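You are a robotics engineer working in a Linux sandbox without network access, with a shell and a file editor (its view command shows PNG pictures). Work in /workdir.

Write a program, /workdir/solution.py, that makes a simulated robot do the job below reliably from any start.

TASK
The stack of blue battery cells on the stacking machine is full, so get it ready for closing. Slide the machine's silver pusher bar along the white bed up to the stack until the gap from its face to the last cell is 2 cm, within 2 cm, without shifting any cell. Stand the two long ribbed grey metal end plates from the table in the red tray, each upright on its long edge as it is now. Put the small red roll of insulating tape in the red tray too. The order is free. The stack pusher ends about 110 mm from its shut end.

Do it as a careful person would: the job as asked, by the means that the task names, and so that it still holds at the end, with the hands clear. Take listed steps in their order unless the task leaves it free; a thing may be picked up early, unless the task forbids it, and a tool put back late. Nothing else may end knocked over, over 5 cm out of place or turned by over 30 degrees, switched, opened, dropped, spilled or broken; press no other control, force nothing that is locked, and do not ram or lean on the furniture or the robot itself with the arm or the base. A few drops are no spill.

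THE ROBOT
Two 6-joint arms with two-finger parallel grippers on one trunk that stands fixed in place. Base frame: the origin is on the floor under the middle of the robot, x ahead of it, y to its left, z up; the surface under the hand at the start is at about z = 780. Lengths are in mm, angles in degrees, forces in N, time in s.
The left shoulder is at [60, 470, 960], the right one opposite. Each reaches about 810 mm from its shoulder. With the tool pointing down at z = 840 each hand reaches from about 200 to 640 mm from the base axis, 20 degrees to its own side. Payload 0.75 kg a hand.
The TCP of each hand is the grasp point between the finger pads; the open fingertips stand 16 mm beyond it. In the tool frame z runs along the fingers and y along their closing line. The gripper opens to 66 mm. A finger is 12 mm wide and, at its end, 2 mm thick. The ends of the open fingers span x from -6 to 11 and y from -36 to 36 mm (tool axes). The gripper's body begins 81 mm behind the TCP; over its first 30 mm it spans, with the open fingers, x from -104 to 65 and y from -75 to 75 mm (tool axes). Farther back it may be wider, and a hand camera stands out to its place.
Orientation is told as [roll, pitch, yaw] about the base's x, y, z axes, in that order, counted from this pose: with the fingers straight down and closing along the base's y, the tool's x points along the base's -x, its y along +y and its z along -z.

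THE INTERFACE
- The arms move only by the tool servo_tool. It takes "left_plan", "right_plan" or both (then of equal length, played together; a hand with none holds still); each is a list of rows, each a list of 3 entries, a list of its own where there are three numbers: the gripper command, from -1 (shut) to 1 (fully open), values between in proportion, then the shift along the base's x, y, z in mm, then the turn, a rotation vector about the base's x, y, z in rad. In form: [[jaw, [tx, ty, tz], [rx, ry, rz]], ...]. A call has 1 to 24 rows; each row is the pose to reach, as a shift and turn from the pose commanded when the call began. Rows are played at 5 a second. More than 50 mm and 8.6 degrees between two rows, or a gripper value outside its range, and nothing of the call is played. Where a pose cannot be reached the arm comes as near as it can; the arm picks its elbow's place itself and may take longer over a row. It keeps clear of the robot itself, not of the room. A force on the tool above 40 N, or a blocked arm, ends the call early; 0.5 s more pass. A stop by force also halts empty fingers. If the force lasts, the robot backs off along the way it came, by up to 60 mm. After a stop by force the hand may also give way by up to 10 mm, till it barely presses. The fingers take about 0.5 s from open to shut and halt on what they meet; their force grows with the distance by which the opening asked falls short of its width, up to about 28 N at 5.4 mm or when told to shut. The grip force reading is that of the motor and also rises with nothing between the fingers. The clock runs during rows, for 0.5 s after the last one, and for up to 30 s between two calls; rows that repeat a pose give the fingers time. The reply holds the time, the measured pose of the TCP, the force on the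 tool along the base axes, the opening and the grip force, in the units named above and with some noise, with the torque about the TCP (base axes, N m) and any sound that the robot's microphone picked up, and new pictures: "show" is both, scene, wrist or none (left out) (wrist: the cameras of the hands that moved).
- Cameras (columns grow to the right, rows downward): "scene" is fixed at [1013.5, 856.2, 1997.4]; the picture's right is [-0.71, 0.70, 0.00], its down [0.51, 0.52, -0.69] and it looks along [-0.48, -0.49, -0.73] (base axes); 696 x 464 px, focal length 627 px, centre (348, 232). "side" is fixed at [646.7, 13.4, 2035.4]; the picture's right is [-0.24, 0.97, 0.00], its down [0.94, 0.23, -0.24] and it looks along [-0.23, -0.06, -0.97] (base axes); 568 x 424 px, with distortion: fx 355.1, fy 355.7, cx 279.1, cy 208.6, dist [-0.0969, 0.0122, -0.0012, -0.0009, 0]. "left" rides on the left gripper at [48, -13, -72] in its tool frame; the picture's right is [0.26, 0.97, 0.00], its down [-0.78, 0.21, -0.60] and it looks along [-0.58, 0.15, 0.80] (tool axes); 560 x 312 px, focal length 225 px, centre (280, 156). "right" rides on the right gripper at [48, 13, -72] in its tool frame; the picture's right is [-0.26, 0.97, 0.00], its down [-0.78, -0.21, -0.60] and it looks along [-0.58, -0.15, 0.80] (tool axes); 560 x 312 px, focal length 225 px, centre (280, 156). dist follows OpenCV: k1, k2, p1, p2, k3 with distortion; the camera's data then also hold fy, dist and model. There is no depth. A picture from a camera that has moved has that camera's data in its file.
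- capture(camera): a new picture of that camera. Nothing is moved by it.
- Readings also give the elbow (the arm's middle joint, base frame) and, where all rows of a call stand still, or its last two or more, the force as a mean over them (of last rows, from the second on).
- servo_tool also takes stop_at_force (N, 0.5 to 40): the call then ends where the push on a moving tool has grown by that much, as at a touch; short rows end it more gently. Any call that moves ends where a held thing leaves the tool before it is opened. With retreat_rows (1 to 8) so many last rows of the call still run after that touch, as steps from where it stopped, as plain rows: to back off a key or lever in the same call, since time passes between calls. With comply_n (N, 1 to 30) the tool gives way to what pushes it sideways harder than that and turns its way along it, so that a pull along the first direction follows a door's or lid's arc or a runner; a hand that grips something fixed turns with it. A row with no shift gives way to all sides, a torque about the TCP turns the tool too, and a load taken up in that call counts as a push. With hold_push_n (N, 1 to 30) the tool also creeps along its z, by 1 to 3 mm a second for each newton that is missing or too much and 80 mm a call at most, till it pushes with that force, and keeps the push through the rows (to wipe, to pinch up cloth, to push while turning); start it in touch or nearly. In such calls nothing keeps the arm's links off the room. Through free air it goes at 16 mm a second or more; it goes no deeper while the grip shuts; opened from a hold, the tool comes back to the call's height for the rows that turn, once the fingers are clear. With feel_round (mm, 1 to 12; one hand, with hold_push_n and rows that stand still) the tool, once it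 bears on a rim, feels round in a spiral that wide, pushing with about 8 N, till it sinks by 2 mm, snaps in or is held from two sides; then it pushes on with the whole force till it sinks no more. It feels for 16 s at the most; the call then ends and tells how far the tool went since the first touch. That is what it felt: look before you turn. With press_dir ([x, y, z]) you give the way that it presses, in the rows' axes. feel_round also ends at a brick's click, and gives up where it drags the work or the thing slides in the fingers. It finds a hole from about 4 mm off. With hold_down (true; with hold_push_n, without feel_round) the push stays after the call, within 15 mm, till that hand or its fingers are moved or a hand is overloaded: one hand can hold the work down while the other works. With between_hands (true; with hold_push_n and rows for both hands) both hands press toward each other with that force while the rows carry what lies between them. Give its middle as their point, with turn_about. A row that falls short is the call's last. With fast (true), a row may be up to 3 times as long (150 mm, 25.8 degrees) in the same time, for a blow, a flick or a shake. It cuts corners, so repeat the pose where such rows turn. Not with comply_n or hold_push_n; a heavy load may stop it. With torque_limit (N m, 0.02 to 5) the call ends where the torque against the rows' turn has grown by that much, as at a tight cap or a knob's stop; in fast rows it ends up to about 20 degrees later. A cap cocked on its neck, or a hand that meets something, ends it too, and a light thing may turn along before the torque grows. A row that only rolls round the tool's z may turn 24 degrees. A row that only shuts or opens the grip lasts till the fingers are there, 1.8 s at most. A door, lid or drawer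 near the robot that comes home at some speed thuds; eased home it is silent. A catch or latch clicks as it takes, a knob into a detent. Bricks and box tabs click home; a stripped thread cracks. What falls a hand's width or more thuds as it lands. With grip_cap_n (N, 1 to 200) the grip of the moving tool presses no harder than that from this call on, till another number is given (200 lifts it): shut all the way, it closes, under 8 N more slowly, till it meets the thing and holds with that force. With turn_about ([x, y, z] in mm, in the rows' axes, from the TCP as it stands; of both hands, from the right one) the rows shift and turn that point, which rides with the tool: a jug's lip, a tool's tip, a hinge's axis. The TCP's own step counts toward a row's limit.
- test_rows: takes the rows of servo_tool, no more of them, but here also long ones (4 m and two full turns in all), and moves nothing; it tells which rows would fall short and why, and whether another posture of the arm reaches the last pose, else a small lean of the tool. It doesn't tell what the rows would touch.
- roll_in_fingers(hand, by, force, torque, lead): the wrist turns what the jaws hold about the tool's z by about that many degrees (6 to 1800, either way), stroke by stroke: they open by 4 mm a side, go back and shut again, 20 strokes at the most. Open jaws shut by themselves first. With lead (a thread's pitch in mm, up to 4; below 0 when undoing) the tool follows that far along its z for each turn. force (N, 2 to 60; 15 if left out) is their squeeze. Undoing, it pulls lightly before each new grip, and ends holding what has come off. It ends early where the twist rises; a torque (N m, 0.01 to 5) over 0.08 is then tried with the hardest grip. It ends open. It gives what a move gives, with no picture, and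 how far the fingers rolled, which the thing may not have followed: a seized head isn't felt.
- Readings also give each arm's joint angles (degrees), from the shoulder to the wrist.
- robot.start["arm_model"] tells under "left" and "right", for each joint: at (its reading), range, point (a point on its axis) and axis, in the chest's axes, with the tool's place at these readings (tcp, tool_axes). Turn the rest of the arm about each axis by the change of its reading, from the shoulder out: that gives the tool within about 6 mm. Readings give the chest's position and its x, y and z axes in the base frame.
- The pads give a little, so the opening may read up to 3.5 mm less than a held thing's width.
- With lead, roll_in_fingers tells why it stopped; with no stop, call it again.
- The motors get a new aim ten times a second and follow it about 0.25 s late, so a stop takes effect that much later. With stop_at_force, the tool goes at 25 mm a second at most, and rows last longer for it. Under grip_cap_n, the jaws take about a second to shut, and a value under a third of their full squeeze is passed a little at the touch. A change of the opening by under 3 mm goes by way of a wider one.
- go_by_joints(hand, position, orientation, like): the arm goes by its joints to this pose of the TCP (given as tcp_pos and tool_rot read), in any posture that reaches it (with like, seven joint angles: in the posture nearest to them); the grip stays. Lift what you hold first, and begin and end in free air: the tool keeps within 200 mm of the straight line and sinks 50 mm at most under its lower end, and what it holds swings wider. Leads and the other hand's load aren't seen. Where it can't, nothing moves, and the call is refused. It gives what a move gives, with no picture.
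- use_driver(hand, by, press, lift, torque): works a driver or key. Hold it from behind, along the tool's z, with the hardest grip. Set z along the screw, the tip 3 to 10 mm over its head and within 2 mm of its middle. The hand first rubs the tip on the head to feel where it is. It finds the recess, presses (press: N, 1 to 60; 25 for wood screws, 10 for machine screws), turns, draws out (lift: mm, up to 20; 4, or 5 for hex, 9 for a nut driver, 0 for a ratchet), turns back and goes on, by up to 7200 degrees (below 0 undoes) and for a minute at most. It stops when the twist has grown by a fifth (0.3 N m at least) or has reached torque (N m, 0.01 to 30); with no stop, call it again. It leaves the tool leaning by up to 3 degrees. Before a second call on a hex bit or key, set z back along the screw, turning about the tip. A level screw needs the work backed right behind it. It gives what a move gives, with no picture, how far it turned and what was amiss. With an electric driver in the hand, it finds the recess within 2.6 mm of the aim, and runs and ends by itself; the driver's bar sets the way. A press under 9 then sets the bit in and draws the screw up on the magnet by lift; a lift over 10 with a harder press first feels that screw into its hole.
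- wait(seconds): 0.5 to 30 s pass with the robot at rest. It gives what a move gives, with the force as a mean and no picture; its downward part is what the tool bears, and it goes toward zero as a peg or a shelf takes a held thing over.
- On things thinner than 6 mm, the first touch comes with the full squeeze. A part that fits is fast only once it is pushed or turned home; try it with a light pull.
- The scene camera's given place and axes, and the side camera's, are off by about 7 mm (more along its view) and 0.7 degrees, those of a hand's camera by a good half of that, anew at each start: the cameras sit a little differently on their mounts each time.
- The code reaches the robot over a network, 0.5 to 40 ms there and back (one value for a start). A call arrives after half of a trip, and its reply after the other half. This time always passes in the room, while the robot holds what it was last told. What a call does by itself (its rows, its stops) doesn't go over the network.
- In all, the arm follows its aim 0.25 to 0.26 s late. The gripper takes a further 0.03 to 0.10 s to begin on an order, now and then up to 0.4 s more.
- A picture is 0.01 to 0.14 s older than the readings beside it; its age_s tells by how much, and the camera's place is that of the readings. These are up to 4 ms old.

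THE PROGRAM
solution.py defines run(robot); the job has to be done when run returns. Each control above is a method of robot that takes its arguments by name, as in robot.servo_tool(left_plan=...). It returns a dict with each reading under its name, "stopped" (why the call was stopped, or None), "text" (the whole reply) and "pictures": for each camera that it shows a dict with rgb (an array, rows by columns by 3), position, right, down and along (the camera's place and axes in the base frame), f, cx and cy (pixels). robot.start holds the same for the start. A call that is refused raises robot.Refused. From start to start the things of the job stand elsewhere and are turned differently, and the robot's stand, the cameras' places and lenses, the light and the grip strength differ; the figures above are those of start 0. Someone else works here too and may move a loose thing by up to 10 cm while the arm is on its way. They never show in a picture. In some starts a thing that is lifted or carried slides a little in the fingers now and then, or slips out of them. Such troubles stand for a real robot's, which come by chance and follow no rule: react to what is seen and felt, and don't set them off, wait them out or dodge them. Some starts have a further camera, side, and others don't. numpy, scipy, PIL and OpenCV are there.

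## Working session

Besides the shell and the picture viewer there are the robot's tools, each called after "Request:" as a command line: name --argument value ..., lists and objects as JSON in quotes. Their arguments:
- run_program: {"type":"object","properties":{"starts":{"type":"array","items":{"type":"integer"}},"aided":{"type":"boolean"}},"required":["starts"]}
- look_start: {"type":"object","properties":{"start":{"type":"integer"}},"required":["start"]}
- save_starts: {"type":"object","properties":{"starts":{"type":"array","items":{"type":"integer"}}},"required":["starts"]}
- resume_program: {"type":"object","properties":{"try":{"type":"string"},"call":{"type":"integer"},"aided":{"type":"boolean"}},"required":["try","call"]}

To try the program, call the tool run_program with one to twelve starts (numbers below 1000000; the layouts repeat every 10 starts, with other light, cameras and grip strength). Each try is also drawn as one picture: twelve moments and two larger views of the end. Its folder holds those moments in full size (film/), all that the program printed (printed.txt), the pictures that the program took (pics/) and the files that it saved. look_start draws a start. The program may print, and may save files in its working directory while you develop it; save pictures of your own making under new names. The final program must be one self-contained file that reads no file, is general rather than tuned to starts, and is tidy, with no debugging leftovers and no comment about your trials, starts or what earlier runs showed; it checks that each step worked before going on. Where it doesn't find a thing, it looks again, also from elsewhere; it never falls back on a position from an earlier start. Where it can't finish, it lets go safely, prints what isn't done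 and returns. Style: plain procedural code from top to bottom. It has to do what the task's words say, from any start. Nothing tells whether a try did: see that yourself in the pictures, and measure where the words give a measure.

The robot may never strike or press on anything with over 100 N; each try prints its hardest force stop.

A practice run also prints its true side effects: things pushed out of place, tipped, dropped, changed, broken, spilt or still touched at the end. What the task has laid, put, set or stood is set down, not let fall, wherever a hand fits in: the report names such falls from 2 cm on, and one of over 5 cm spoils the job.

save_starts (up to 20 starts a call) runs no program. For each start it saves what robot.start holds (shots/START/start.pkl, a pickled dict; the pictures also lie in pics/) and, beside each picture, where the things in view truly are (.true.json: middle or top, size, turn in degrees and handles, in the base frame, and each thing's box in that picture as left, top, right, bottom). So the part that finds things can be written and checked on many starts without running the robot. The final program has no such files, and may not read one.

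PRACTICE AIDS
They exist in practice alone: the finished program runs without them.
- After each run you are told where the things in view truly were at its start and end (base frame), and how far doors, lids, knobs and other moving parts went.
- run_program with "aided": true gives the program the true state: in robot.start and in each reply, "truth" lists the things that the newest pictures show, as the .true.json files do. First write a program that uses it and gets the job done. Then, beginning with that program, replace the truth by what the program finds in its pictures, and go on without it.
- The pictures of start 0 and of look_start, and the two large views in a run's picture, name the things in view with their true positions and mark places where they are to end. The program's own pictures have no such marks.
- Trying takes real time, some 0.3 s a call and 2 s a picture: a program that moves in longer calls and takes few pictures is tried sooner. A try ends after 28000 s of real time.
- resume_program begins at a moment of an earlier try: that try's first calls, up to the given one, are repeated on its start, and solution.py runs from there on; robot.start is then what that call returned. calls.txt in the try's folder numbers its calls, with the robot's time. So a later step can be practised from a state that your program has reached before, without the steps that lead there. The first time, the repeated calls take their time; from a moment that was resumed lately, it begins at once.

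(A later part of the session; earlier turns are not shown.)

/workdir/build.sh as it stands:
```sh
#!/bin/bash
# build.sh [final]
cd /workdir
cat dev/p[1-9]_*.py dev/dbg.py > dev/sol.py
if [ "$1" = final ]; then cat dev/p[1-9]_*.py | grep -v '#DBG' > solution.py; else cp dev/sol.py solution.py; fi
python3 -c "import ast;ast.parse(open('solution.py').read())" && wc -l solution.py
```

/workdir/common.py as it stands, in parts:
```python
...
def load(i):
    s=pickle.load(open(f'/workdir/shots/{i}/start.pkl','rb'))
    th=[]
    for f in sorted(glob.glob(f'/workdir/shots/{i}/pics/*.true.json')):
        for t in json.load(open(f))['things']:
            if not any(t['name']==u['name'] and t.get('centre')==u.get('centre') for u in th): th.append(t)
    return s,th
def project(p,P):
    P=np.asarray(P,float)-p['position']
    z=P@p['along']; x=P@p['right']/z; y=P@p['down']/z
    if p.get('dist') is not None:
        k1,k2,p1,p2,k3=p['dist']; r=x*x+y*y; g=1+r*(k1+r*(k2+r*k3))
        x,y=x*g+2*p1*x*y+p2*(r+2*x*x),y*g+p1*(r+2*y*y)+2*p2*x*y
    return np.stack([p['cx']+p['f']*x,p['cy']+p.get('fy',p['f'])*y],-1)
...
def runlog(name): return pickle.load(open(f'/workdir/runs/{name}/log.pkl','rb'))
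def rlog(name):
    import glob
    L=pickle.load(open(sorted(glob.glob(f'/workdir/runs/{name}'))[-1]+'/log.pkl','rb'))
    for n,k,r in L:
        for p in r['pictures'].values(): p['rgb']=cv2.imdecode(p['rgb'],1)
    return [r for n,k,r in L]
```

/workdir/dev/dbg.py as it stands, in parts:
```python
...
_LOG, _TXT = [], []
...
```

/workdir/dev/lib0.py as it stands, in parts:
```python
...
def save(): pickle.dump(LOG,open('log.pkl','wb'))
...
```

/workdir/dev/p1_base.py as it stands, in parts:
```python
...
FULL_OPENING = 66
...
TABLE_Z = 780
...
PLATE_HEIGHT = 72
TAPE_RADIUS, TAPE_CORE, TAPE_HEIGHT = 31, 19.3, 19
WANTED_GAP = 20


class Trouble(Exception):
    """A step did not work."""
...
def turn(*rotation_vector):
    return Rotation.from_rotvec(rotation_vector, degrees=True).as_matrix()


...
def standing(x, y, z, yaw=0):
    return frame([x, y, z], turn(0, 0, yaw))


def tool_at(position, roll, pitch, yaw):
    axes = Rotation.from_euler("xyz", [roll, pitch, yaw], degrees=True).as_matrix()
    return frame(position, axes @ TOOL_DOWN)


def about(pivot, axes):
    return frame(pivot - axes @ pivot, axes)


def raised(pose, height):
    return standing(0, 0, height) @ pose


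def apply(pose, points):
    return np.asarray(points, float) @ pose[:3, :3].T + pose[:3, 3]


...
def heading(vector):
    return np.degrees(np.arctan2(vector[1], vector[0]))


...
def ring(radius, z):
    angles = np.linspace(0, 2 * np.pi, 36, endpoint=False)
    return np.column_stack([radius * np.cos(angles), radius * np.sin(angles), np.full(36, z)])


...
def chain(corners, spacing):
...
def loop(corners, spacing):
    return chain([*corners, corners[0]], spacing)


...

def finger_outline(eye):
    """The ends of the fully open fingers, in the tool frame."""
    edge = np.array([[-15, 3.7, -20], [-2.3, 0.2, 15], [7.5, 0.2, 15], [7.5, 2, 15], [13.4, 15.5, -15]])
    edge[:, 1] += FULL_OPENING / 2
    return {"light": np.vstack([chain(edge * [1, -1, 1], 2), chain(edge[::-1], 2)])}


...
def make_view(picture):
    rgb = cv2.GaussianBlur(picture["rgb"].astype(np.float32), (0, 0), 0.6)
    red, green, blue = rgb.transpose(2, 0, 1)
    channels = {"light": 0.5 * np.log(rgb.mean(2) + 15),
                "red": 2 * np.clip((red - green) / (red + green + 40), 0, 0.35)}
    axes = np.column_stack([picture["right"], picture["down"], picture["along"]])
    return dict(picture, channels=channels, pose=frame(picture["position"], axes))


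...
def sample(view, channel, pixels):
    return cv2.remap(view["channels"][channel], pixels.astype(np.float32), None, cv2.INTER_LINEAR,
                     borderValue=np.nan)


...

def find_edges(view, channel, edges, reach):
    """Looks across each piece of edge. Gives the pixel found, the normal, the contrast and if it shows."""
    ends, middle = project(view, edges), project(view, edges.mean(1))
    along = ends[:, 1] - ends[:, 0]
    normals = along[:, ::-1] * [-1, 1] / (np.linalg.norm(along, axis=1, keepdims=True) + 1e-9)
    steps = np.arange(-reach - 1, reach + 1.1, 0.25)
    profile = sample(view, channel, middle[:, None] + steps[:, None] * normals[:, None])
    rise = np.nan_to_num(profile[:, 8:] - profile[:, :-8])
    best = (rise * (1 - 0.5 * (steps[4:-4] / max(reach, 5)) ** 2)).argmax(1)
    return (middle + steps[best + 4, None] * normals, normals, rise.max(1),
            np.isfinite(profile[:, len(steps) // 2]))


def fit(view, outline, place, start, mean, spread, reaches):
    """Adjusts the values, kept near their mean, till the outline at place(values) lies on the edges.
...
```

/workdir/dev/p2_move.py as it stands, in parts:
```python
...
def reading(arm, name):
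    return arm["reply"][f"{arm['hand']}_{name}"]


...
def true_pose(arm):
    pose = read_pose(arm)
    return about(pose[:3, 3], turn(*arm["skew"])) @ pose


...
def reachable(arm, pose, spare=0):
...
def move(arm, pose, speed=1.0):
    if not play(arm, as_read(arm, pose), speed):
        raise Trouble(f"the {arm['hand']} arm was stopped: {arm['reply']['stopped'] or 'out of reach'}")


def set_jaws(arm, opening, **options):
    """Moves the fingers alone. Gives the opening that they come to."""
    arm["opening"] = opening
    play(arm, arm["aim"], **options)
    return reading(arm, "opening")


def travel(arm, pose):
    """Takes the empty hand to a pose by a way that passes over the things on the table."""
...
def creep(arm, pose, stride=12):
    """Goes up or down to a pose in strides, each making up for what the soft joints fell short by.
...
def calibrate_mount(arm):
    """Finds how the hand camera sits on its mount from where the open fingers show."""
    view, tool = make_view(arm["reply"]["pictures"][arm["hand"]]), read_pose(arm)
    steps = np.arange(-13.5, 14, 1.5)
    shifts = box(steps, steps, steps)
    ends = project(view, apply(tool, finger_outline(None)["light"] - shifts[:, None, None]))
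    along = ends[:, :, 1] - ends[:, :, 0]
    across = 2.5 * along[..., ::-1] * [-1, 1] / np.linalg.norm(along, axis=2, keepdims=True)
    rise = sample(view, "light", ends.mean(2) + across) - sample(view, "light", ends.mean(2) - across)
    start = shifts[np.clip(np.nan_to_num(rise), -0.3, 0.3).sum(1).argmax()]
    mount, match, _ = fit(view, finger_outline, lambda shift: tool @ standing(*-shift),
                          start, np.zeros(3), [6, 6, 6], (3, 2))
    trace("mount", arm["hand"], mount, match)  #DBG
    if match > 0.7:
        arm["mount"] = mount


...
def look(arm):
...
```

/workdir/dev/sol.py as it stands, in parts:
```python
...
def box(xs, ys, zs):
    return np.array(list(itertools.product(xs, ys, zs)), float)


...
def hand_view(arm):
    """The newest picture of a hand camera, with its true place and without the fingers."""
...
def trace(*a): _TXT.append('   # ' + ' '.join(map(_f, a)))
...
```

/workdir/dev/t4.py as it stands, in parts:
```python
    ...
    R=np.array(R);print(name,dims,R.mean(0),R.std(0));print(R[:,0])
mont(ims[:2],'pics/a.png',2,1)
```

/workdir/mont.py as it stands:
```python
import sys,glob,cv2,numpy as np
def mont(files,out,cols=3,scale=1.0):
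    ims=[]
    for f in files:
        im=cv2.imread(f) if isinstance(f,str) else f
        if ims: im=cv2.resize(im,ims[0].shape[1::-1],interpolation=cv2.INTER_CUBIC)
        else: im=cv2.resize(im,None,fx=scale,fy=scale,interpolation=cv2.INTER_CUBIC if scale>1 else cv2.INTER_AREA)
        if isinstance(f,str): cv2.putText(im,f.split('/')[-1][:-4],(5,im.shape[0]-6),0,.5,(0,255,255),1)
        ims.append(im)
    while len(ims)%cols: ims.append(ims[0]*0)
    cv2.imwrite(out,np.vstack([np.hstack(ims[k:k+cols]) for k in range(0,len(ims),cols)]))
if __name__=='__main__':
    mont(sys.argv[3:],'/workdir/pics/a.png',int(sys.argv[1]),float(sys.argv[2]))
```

View /workdir/pics/a.png

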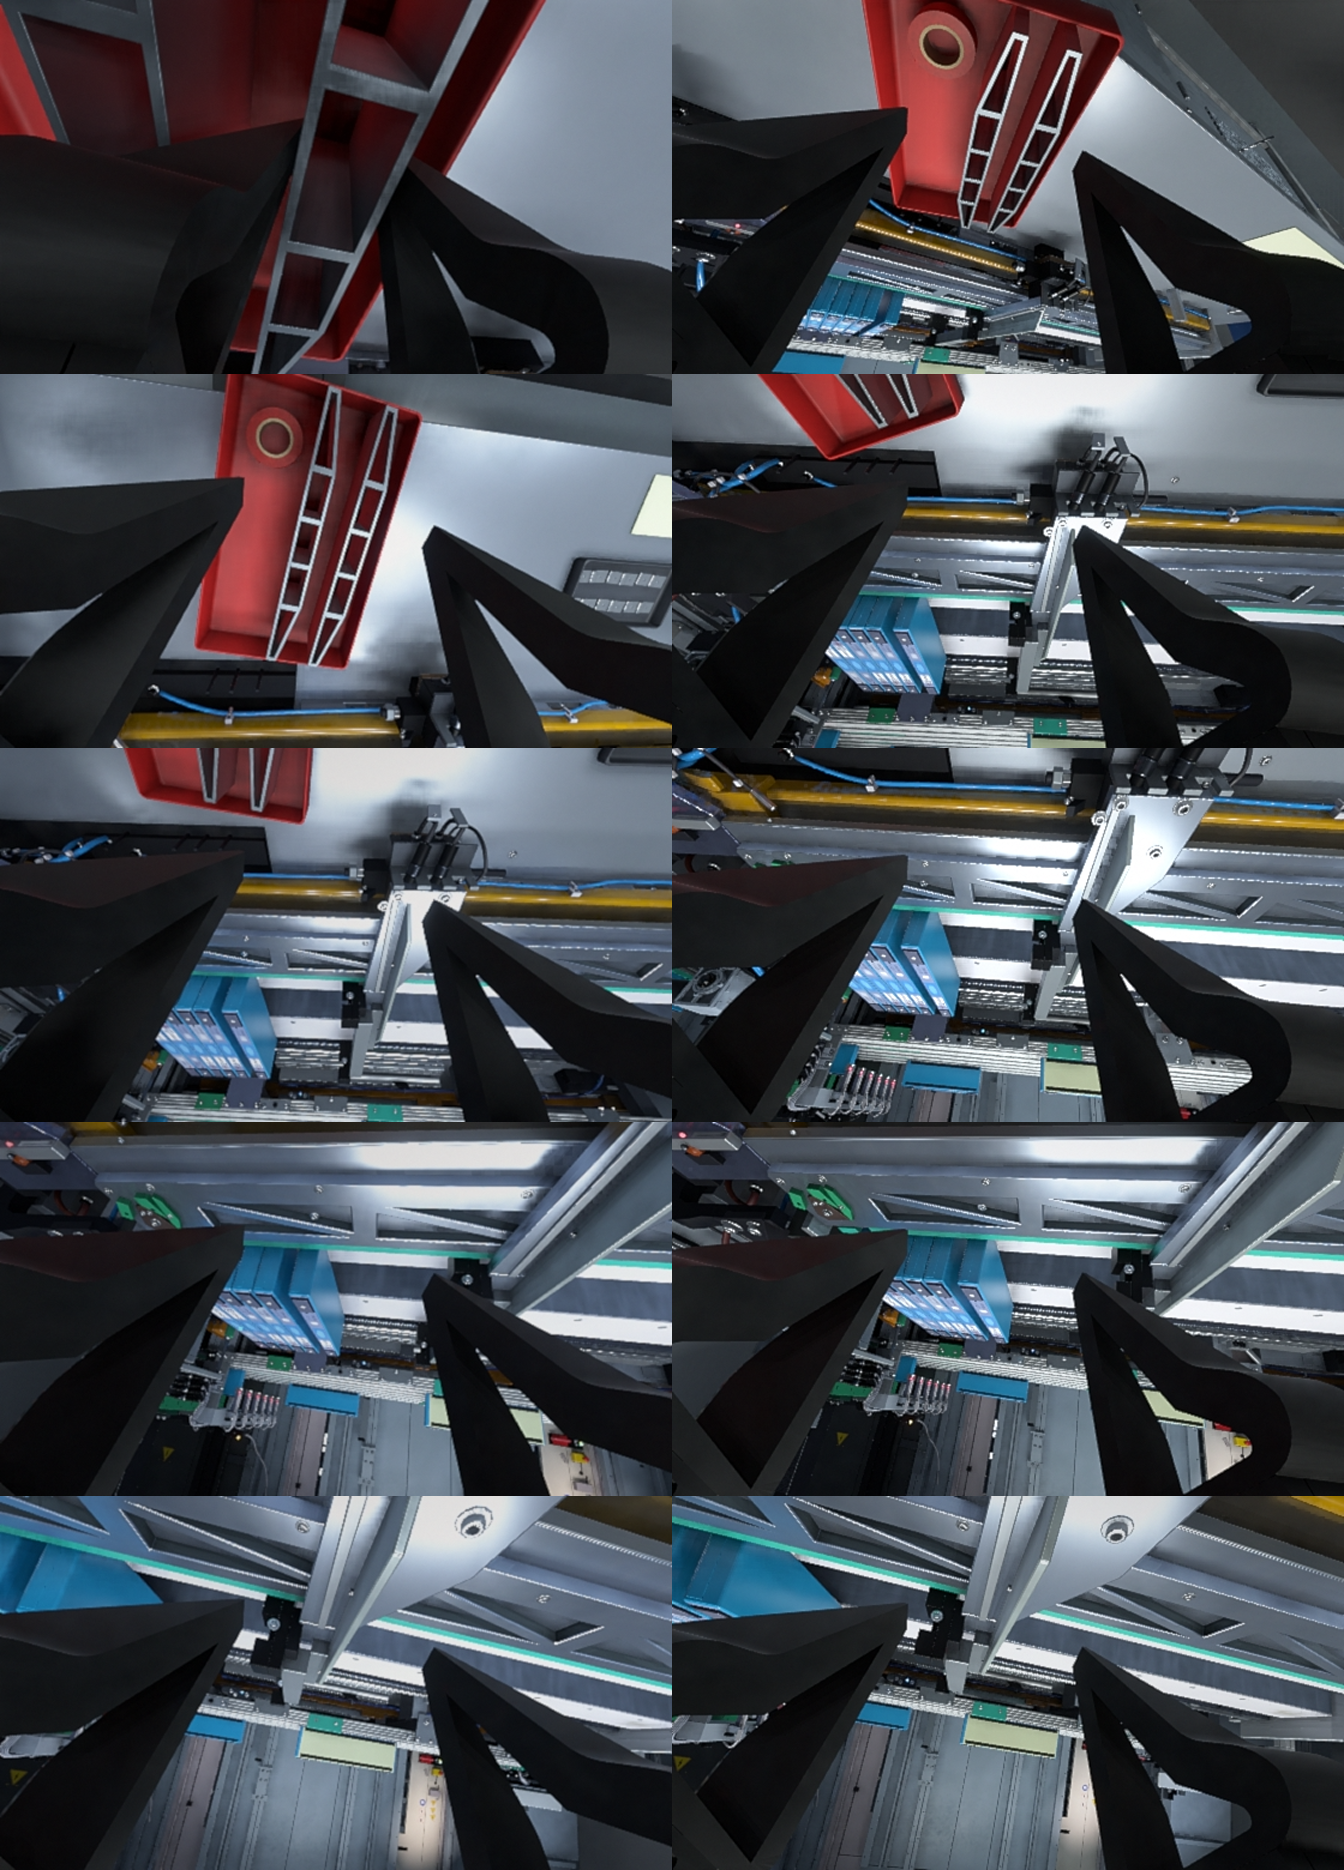

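```bash
cd /workdir && cat > dev/util.py <<'E'
import sys; sys.path[:0]=['/workdir','/workdir/dev']
from common import rlog
from mont import mont
import sol, numpy as np, cv2, re, glob
from sol import *
def arr(s): return np.array([float(x) for x in s.split()])
_C={}
def armat(run,i,hand='left'):
    if run not in _C: _C[run]=(rlog(run),open(sorted(glob.glob(f'/workdir/runs/{run}'))[-1]+'/trace.txt').read())
    L,T=_C[run]
    mount=arr(re.findall(r'mount %s \[(.*?)\]'%hand,T)[-1]); cal=arr(re.findall(r'calibrate %s \[(.*?)\]'%hand,T)[-1])
    side=1 if hand=='left' else -1
    return dict(hand=hand,reply=L[i],mount=mount,skew=cal[4:],table=cal[2],side=side,shoulder=np.array([60,470*side,960.]),load=None)
def zoom(v,box,s):
    x0,y0,x1,y1=box
    im=cv2.resize(v['rgb'][y0:y1,x0:x1,::-1],None,fx=s,fy=s,interpolation=cv2.INTER_CUBIC)
    return im, (lambda P: ((project(v,np.array(P,float))+0.5-[x0,y0])*s))
def seg(im,f,edges,col=(0,255,255)):
    for a,b in f(edges): cv2.line(im,tuple(a.round().astype(int).tolist()),tuple(b.round().astype(int).tolist()),col,1)
E
cat > dev/t6.py <<'E'
from util import *
ims=[]
for run,i,b in (('004_start0',280,(120,100,380,290)),('004_start9',268,(130,50,390,240)),('004_start0',282,(170,40,430,230)),('004_start0',284,(130,0,390,190))):
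    v=hand_view(armat(run,i)); im,f=zoom(v,b,3.5)
    im=(255*(im/255.)**0.7).astype(np.uint8)
    print(v['pose'][:3,3])
    for P in box((801,1101),(80,),(874,969)): cv2.circle(im,tuple(f(P).astype(int).tolist()),3,(0,0,255),1)
    ims.append(im)
mont(ims,'pics/a.png',2,1)
E
cd dev && python3 t6.py 2>&1 | tail; cd ..; ls dev/pics 2>/dev/null; sed -i "s#'pics/a.png'#'/workdir/pics/a.png'#" dev/t6.py; python3 dev/t6.py
```

```text
[ 427.7  232.9 1170. ]
[ 484.4  221.2 1152. ]
[ 527.6  165.6 1087.3]
[ 564.3  287.  1026.1]
[ 427.7  232.9 1170. ]
[ 484.4  221.2 1152. ]
[ 527.6  165.6 1087.3]
[ 564.3  287.  1026.1]
```

View /workdir/pics/a.png

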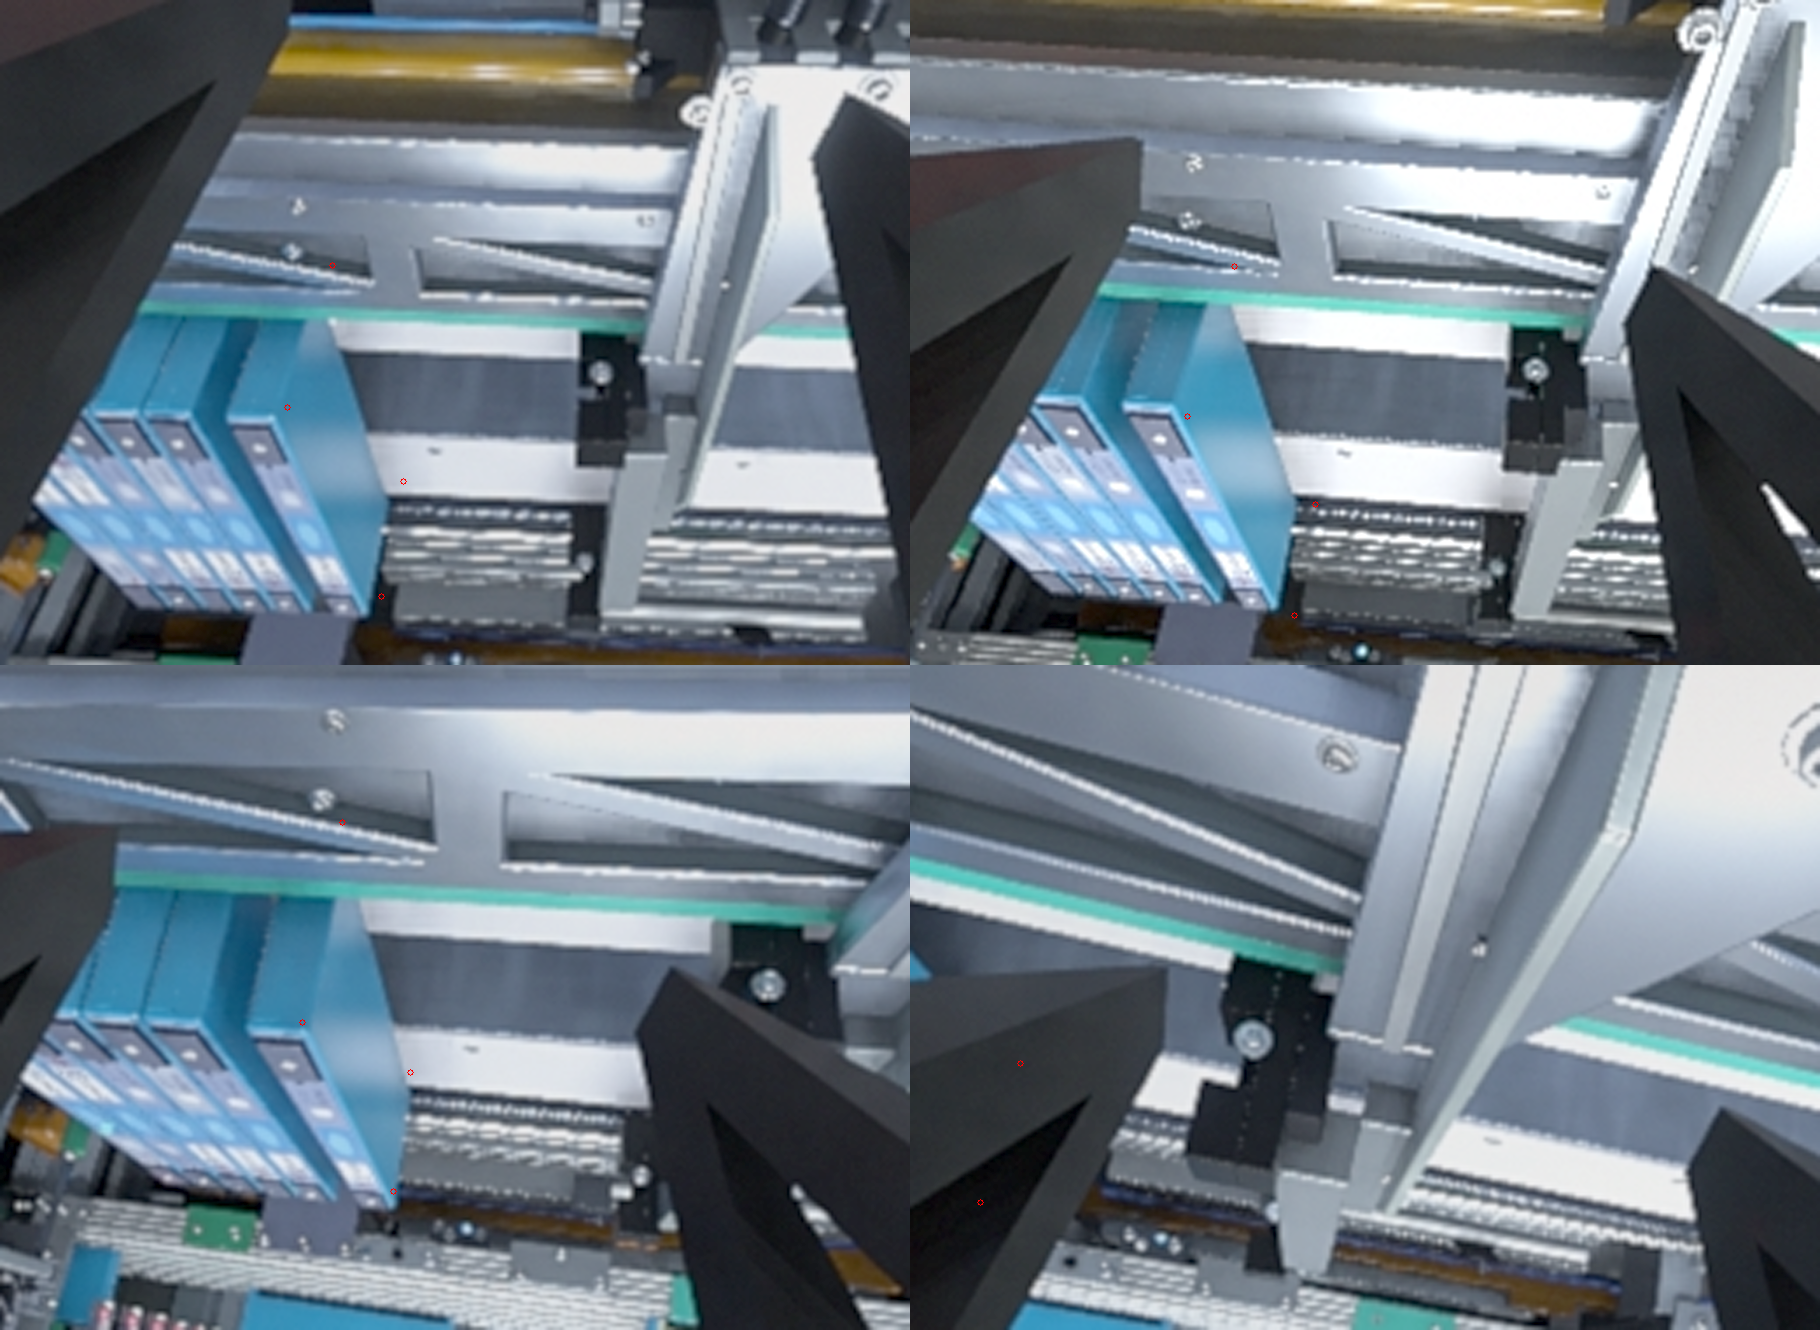

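```bash
cd /workdir && cat > dev/t7.py <<'E'
from util import *
from scipy.optimize import least_squares
V=[hand_view(armat(r,i)) for r,i in (('004_start0',280),('004_start9',268),('004_start0',282),('004_start0',284))]
B=[(120,100),(130,50),(170,40),(130,0)]; O=[(0,0),(910,0),(0,665),(910,665)]
obs={'c1':[(272,421),(1178,408),(309,1036),None],'c2':[(225,418),(1122,402),(246,1031),None],'c3':[(367,617),(1279,611),(393,1208),None],'c4':[(388,502),(1298,497),(412,1090),None],
'bolt':[(600,372),(1535,369),(767,986),(1252,1040)],'bolt2':[(585,562),(1497,567),(640,1176),(1274,1210)],'knee':[(775,213),(1785,166),None,(1619,832)],'finfoot':[(770,105),(1797,22),None,None],
'barNL':[(622,455),(1548,460),None,(1277,1180)],'barNR':[(665,455),(1600,462),None,(1345,1195)],'barFL':[(603,610),(1513,617),None,(1285,1268)],'barFR':[(635,612),(1548,618),None,(1327,1276)],
'padFL':[(577,465),(1503,470),None,(1190,1178)],'b1':[(298,206),(1194,161),(335,719),None],'b2':[(293,251),(1188,220),(322,799),None],'b3':[(646,220),(1603,190),None,(1337,756)],
'p1':[(418,250),(1330,221),(503,792),None],'p2':[(421,294),(1336,277),(503,866),None],'p3':[(365,236),(1271,203),(433,772),None],
'armL':[(644,360),(1586,357),(833,970),(1330,1035)],'armR':[(698,364),None,None,(1432,1053)],'dot':[(724,286),(1692,270),None,(1479,947)]}
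K={'c1':(801,80,969),'c2':(801,54,969),'c3':(1101,80,969),'c4':(1101,80,874)}
U=[k for k in obs if k not in K]
def views(q): return [dict(v,pose=standing(*q[6*j+3:6*j+6])@about(v['pose'][:3,3],turn(*q[6*j:6*j+3]))@v['pose']) for j,v in enumerate(V)]
def res(q):
    P=dict(K,**{k:q[24+3*j:27+3*j] for j,k in enumerate(U)}); W=views(q)
    r=[q[:24]/np.tile([2,2,2,4,4,4],4)]
    for k,o in obs.items():
        for j,u in enumerate(o):
            if u: r.append((project(W[j],P[k])+0.5-((np.array(u)-O[j])/3.5+B[j]))/0.5)
    return np.concatenate(r)
s=least_squares(res,np.append(np.zeros(24),np.tile([800,250,920.],len(U))),loss='soft_l1')
print(s.x[:24].reshape(4,6), np.abs(s.fun).max())
for j,k in enumerate(U): print(k,s.x[24+3*j:27+3*j])
W=views(s.x); np.save('/workdir/dev/mposes.npy',[w['pose'] for w in W])
def ray(j,u):
    p=(np.array(u)-O[j])/3.5+B[j]; v=W[j]; return v['pose'][:3,3], v['pose'][:3,:3]@[(p[0]-v['cx'])/v['f'],(p[1]-v['cy'])/v['f'],1]
for name,o in (('green near',[(450,312),(1380,302),(560,890),(1100,907)]),('green far',[(450,326),(1380,317),(560,910),(1100,928)])):
    A=[];b=[]
    for j,u in enumerate(o):
        e,d=ray(j,u); n=np.array([d[2],-d[0]]); n/=np.linalg.norm(n); A.append(n); b.append(n@e[[0,2]])
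    x=np.linalg.lstsq(A,b,rcond=None)[0]; print(name,x,np.array(A)@x-b)
for j,us in ((0,[(579,333),(578,358),(577,440),(577,464)]),(1,[(1508,326),(1507,360),(1504,445),(1503,469)]),(2,[(713,922),(711,955)]),(3,[(1232,957),(1222,1000),(1238,1088),(1203,1085),(1187,1150),(1190,1178)])):
    for u in us:
        e,d=ray(j,u); print(j,u,'y230:',e+d*(230-e[1])/d[1],'z900',e+d*(900-e[2])/d[2],'z950',e+d*(950-e[2])/d[2])
E
python3 dev/t7.py; python3 - <<'E'
import sys; sys.path.insert(0,'/workdir')
from common import *
L=runlog('003_start0')
for tag,h,r in L[-22:]:
    t=[u for u in r.get('truth',[]) if u['name']=='stack pusher']
    print(tag,r['left_tcp_pos'],r['left_tool_rot'],r['left_wrist_force'],r['left_opening'],r['stopped'],t and t[0]['now'])
E
```

```text
[[ 0.3  1.5  0.7  0.6 -0.2  3.6]
 [ 0.  -0.1  1.4 -1.5 -2.   2.3]
 [-0.7  1.5  0.3 -0.  -2.4  2. ]
 [-0.3  1.3 -1.2  2.5 -1.9 -1.5]] 4.125793257446162
bolt [803.9 250.  928.7]
bolt2 [1068.2  249.1  931.1]
knee [646.5 309.8 955.9]
finfoot [616.1 306.5 928. ]
barNL [832.2 263.4 963.6]
barNR [825.6 286.4 965.9]
barFL [1072.9  263.2  965.3]
barFR [1073.3  289.2  965. ]
padFL [831.7 237.2 970.2]
b1 [704.4  96.4 905.9]
b2 [739.4  85.3 905.9]
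b3 [710.6 267.4 900.6]
p1 [751.  146.5 889.6]
p2 [776.8 148.2 901.5]
p3 [728.5 124.5 902.6]
armL [801.6 273.4 921.6]
armR [813.2 306.9 915.2]
dot [728.8 306.1 924.8]
green near [789.7 903.2] [-0.4  1.1 -1.2  0.5]
green far [802.2 903.6] [-0.2  0.7 -0.9  0.4]
0 (579, 333) y230: [ 196.1  230.  1340.6] z900 [808.6 237.1 900. ] z950 [739.1 236.3 950. ]
0 (578, 358) y230: [ 187.7  230.  1335.7] z900 [834.2 237.2 900. ] z950 [760.1 236.4 950. ]
0 (577, 440) y230: [ 223.4  230.  1284.4] z900 [934.4 239.3 900. ] z950 [841.9 238.1 950. ]
0 (577, 464) y230: [ 236.6  230.  1270.5] z900 [969.5 240.3 900. ] z950 [870.6 238.9 950. ]
1 (1508, 326) y230: [698.2 230.  985.7] z900 [807.5 235.5 900. ] z950 [743.7 232.3 950. ]
1 (1507, 360) y230: [ 693.8  230.  1003.2] z900 [837.8 237.4 900. ] z950 [768.1 233.8 950. ]
1 (1504, 445) y230: [ 687.3  230.  1038.7] z900 [932.8 243.  900. ] z950 [844.3 238.3 950. ]
1 (1503, 469) y230: [ 686.6  230.  1047.1] z900 [966.1 244.8 900. ] z950 [871.1 239.8 950. ]
2 (713, 922) y230: [801.  230.  904.2] z900 [807.2 231.5 900. ] z950 [733.4 213.5 950. ]
2 (711, 955) y230: [803.6 230.  917.5] z900 [831.7 236.8 900. ] z950 [751.4 217.3 950. ]
3 (1232, 957) y230: [845.2 230.  881.2] z900 [808.8 237.2 900. ] z950 [711.6 256.4 950. ]
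3 (1222, 1000) y230: [846.3 230.  898.4] z900 [842.9 230.7 900. ] z950 [732.  252.5 950. ]
3 (1238, 1088) y230: [931.6 230.  901.8] z900 [937.1 229.2 900. ] z950 [788.4 251.6 950. ]
3 (1203, 1085) y230: [849.8 230.  931. ] z900 [943.7 211.7 900. ] z950 [792.4 241.2 950. ]
3 (1187, 1150) y230: [849.8 230.  956.1] z900 [1081.8  184.9  900. ] z950 [875.1 225.1 950. ]
3 (1190, 1178) y230: [867.9 230.  962.2] z900 [1168.   175.1  900. ] z950 [926.7 219.3 950. ]
via ->[350. 250. 945.] [347.6, 250.1, 949.0] [-0.7, 0.6, -46.2] [-11.0, 8.9, -8.1] 25.6 None -150.0
over tray ->[404.5 173.3 945. ] [402.2, 175.2, 945.4] [0.4, 0.8, -8.2] [-12.9, 11.8, -9.4] 25.6 None -150.0
over tray ->[406.7 171.5 905. ] [407.1, 169.1, 910.2] [0.1, 0.4, -8.1] [1.3, -0.9, 2.0] 25.6 None -150.0
set ->[404.1 175.7 825. ] [404.7, 171.4, 876.9] [0.0, 0.3, -8.0] [-8.2, 6.5, -3.9] 25.6 stopped in row 10 (left hand): the force on the tool changed by as much as was asked; the commanded pose now lies on the row's line, as far along as the tool got -150.0
open ->[404.7 171.4 876.9] [403.6, 172.2, 877.2] [0.2, 0.6, -8.0] [-3.6, 2.7, -0.5] 39.7 None -150.0
up ->[404.7 171.4 966.9] [404.9, 171.3, 952.8] [1.1, 1.6, -8.0] [0.7, 0.2, -8.1] 39.7 None -150.0
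tray ->[ 355.  166. 1080.] [357.3, 164.7, 1082.0] [-0.5, 19.4, -44.6] [-16.7, 17.8, -11.1] 65.7 None -150.0
pusher ->[ 450.  200. 1100.] [454.8, 192.7, 1089.5] [1.3, -8.7, -0.8] [19.6, -14.4, 10.7] 65.7 None -150.0
pusher ->[ 580.  179. 1070.] [578.6, 177.0, 1068.0] [0.2, -29.3, -0.3] [-22.3, 14.4, -10.6] 65.7 None -150.0
pusher ->[ 620.  239. 1050.] [623.8, 232.0, 1028.4] [1.0, -33.1, -0.5] [26.3, -13.9, 6.5] 65.7 None -150.0
pusher ->[ 650.  309. 1030.] [654.4, 302.9, 1009.7] [0.7, -43.0, -0.6] [22.0, -8.9, 1.7] 65.7 None -150.0
pusher ->[670.6 315.1 990. ] [671.1, 312.0, 993.8] [-0.1, -45.1, -0.2] [1.8, -0.8, 5.9] 65.7 None -150.0
pusher ->[677.5 312.1 955. ] [678.2, 310.4, 959.8] [-0.2, -45.2, 0.1] [4.8, -1.7, 5.9] 65.7 None -150.0
shut ->[677.5 312.1 955. ] [678.5, 314.5, 955.6] [-0.7, -45.0, 1.1] [-3.7, 2.1, 3.8] 5.3 None -149.8
push ->[677.5 280.1 955. ] [681.6, 308.7, 954.2] [0.9, -44.4, 1.7] [-28.9, 20.9, 0.5] 5.6 None -145.2
push ->[677.5 248.1 955. ] [684.5, 277.4, 953.1] [1.2, -44.3, 1.5] [-25.8, 21.9, -0.3] 5.6 None -114.0
push ->[677.5 216.1 955. ] [684.4, 244.8, 952.4] [1.3, -44.4, 1.3] [-27.8, 24.0, -0.5] 5.6 None -81.8
push ->[677.5 184.1 955. ] [685.8, 215.4, 952.1] [1.5, -44.2, 1.1] [21.2, -13.6, 6.4] 5.8 stopped in row 6 (left hand): the force on the tool passed its limit at 40 N (the readings are from after the stop); the commanded pose is now the measured one -52.6
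open ->[685.8 215.4 952.1] [685.7, 217.8, 949.6] [1.7, -43.9, 1.1] [15.7, -10.2, 2.6] 42.8 None -52.6
up ->[ 645.8  215.4 1012.1] [650.2, 217.5, 1001.3] [2.3, -43.4, 0.6] [22.0, -12.4, 2.3] 42.8 None -52.6
pusher ->[ 580.  179. 1070.] [582.5, 183.7, 1077.3] [0.1, -30.7, 0.4] [-19.5, 13.3, -10.7] 65.7 None -52.6
pusher ->[ 550.   99. 1040.] [550.6, 102.9, 1054.7] [-0.9, -35.7, 0.8] [4.1, -2.9, 7.0] 65.7 None -52.6
```

```bash
cd /workdir && python3 - <<'E'
import re
p='dev/p1_base.py'; s=open(p).read()
s=s.replace("TAPE_RADIUS, TAPE_CORE, TAPE_HEIGHT = 31, 19.3, 19\nWANTED_GAP = 20\n","""TAPE_RADIUS, TAPE_CORE, TAPE_HEIGHT = 31, 21, 19

# The machine. The stack's frame lies at the foot of the last cell's face, the pusher's at its own.
BED_HEIGHT = 94
FIN_NEAR, FIN_FAR = np.array([-287, 79, 76]), np.array([-250, 79, 76])
WANTED_GAP = 20
""")
s=s.replace('''def finger_outline(eye):''','''def stack_outline(eye):
    """The free face of the last blue cell, and the green strip that runs along the bed."""
    return {"cyan": np.vstack([chain([(-100, 0, 0), (150, 0, 0), (150, 0, 95), (150, -26, 95)], 6),
                               chain([(-161, -100, 29), (-161, 60, 29)], 6)])}


def pusher_outline(eye):
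    """The pusher's black pad with its bright bolt, and the edge of the silver bar behind it."""
    return {"light": np.vstack([chain([(-148, 2, 31), (-125, 2, 31)], 3),
                                chain([(-101, 2, 60), (-101, 2, 82), (-83, 2, 88), (-83, 24, 88)], 4),
                                loop(ring(6, 55)[::-3] + [-147, 20, 0], 4),
                                chain([(120, 33, 91), (-40, 33, 91)], 12)])}


def finger_outline(eye):''')
s=s.replace('''    red, green, blue = rgb.transpose(2, 0, 1)
    channels = {"light": 0.5 * np.log(rgb.mean(2) + 15),
                "red": 2 * np.clip((red - green) / (red + green + 40), 0, 0.35)}''','''    redness = 2 * (rgb[..., 0] - rgb[..., 1]) / (rgb[..., 0] + rgb[..., 1] + 40)
    channels = {"light": 0.5 * np.log(rgb.mean(2) + 15),
                "red": np.clip(redness, 0, 0.7), "cyan": np.clip(-redness, 0, 0.7)}''')
s=s.replace('''def find_edges(view''','''def sweep(view, outline, pose, shifts):
    """Tries an outline at shifts from a pose, in that pose's axes. Gives the best shift and its score."""
    (channel, edges), = outline(None).items()
    ends = project(view, apply(pose, edges + shifts[:, None, None]))
    along = ends[:, :, 1] - ends[:, :, 0]
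    across = 2.5 * along[..., ::-1] * [-1, 1] / (np.linalg.norm(along, axis=2, keepdims=True) + 1e-9)
    rise = sample(view, channel, ends.mean(2) + across) - sample(view, channel, ends.mean(2) - across)
    scores = np.clip(np.nan_to_num(rise) / 0.3, -1, 1).mean(1)
    return shifts[scores.argmax()], scores.max()


def find_edges(view''')
open(p,'w').write(s)
p='dev/p2_move.py'; s=open(p).read()
a=s.index("    shifts = box(steps"); b=s.index("    mount, match, _")
s=s[:a]+"    start = -sweep(view, finger_outline, tool, box(steps, steps, steps))[0]\n"+s[b:]
open(p,'w').write(s)
E
cat > dev/p4_push.py <<'E'
# ---------------------------------------------------------------- the pusher

def find_gap(arm, view):
    """The stack's pose and its gap to the pusher, if both show in a hand picture, else None."""
    eye, pivot = view["pose"][:3, 3], true_pose(arm)[:3, 3]
    ahead = np.array([950, eye[1], arm["table"] + BED_HEIGHT])
    shift, score = sweep(view, stack_outline, standing(*ahead),
                         box(range(-60, 61, 20), range(-270, 31, 3), range(-42, 43, 3)))
    start = np.append(ahead + shift, np.zeros(4))
    values, match, shown = fit(
        view, stack_outline, lambda each: about(pivot, turn(*-each[4:])) @ standing(*each[:4]),
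        start, [*start[:2], ahead[2], 0, 0, 0, 0], [40, 40, 2, 0.5, 1.5, 1.5, 1.5], (4, 3, 2, 2))
    trace("stack", shift, score, values, match, shown)  #DBG
    if score < 0.35 or match < 0.5:
        return None
    stack = standing(*values[:4])
    as_seen = about(pivot, turn(*-values[4:])) @ stack
    shift, score = sweep(view, pusher_outline, as_seen, box([0], range(0, 300, 2), range(-12, 13, 2)))
    shift, match, shown = fit(view, pusher_outline, lambda each: as_seen @ standing(*each),
                              shift, shift, [3, 10, 5], (3, 2))
    trace("pusher", shift, score, match, shown)  #DBG
    return (stack, shift[1]) if score > 0.45 and match > 0.6 else None


def measure_gap(arm, world):
    """Looks into the machine, from one place along it after another, till the gap shows."""
    for y in (*world["gap_at"], 235, 300, 100, 170, 370, 30):
        poses = [tool_at([x, y, TABLE_Z + 315], 0, -20, -15) for x in range(540, 300, -20)]
        travel(arm, next((pose for pose in poses if reachable(arm, pose, 25)), poses[-1]))
        found = find_gap(arm, look(arm))
        if found is not None:
            return found
    raise Trouble("the gap between the pusher and the stack is not in view")


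def close_pusher(arm, world):
    """One try at sliding the pusher by its fin. Tells whether the gap was right already."""
    stack, gap = measure_gap(arm, world)
    if abs(gap - WANTED_GAP) < 8:
        return True
    yaw = heading(stack[:, 0])
    start = tool_at(apply(stack, FIN_FAR + [0, gap, 0]), 0, -45, yaw)
    move(arm, raised(start, 70))
    if creep(arm, start, 20) > 8:
        raise Trouble("the fingers met something on the way down to the pusher")
    if not 2 < set_jaws(arm, 0, grip_cap_n=10) < 10:
        set_jaws(arm, FULL_OPENING)
        raise Trouble("the pusher's fin is not between the fingers")
    slack = 3
    way = stack[:3, :3] @ (FIN_NEAR - FIN_FAR + [0, WANTED_GAP - gap + slack * np.sign(WANTED_GAP - gap), 0])
    set_jaws(arm, reading(arm, "opening") + 2 * slack, grip_cap_n=200)
    world["gap_at"] = [stack[1, 3] + WANTED_GAP / 2 - 8]
    try:
        creep(arm, standing(*way) @ true_pose(arm), 15)
    finally:
        set_jaws(arm, FULL_OPENING)
    move(arm, raised(true_pose(arm), 80), 0.5)
    return False


E
./build.sh; cat > dev/t8.py <<'E'
from util import *
import time
ims=[]
for run,i in (('004_start0',280),('004_start0',282),('004_start0',284),('004_start9',266),('004_start9',268),('004_start9',270),('004_start9',272),('004_start9',263)):
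    a=armat(run,i); v=hand_view(a); t=time.time(); r=find_gap(a,v); print(run,i,round(time.time()-t,2),*sol._TXT,sep='\n'); sol._TXT.clear()
E
python3 dev/t8.py | paste -sd' ' | sed 's/004_/\n/g'
```

```text
946 solution.py

start0 280 1.17    # stack [0.00 -162.0 9.0] 0.81 [949.5 69.4 875.0 0.06 0.33 0.84 -0.50] 0.68 0.94    # pusher [0.11 157.1 -0.86] 0.71 0.40 1.00 
start0 282 0.75    # stack [0.00 -84.0 9.0] 0.81 [950.3 89.7 875.0 -0.11 0.46 1.4 0.95] 0.82 0.99    # pusher [0.39 148.6 1.1] 0.37 0.65 0.40 
start0 284 0.79    # stack [60.0 -246.0 -27.0] 0.41 [962.2 79.0 874.5 0.02 0.17 -0.39 -0.23] 0.83 0.40    # pusher [-0.13 154.6 -2.3] 0.66 0.58 1.00 
start9 266 1.24    # stack [20.0 -183.0 -21.0] 0.86 [941.5 75.1 876.7 -0.06 0.58 -0.16 0.39] 0.73 0.96    # pusher [0.14 149.0 -0.02] 0.68 0.16 1.00 
start9 268 0.95    # stack [0.00 -156.0 -6.0] 0.79 [929.9 80.5 876.9 -0.09 0.41 1.6 0.69] 0.77 0.88    # pusher [0.30 145.9 -1.3] 0.50 0.18 1.00 
start9 270 0.74    # stack [0.00 -102.0 -6.0] 0.87 [935.1 87.0 876.9 -0.14 0.33 1.3 1.1] 0.84 0.99    # pusher [0.42 143.1 1.3] 0.39 0.75 0.40 
start9 272 0.74    # stack [60.0 -264.0 -39.0] 0.51 [948.4 76.3 876.3 -0.00 -0.48 -0.57 -0.03] 0.82 0.45    # pusher [0.01 151.8 3.4] 0.60 0.56 1.00 
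start9 263 0.95    # stack [0.00 0.00 42.0] 0.22 [979.0 -50.5 877.1 -0.03 0.07 1.9 0.20] 0.20 1.00
```

```bash
cd /workdir && cat > dev/t9.py <<'E'
from util import *
ims=[]; M=np.load('/workdir/dev/mposes.npy')
for m,(run,i) in zip(M,(('004_start0',280),('004_start9',268),('004_start0',282),('004_start0',284))):
    v=hand_view(armat(run,i)); v['pose']=m
    u=project(v,np.array([860,200,930.])).astype(int); b=(u[0]-85,max(u[1]-55,0),u[0]+65,max(u[1]-55,0)+120)
    im,f=zoom(v,b,6)
    im=(255*(im/255.)**0.5).astype(np.uint8)
    seg(im,f,apply(standing(951,80,874),stack_outline(None)['cyan']),(0,0,255))
    seg(im,f,apply(standing(951,230,874),pusher_outline(None)['light']),(0,0,255))
    ims.append(im)
mont(ims,'/workdir/pics/a.png',2,1)
E
python3 dev/t9.py
```

```text
(no output)
```

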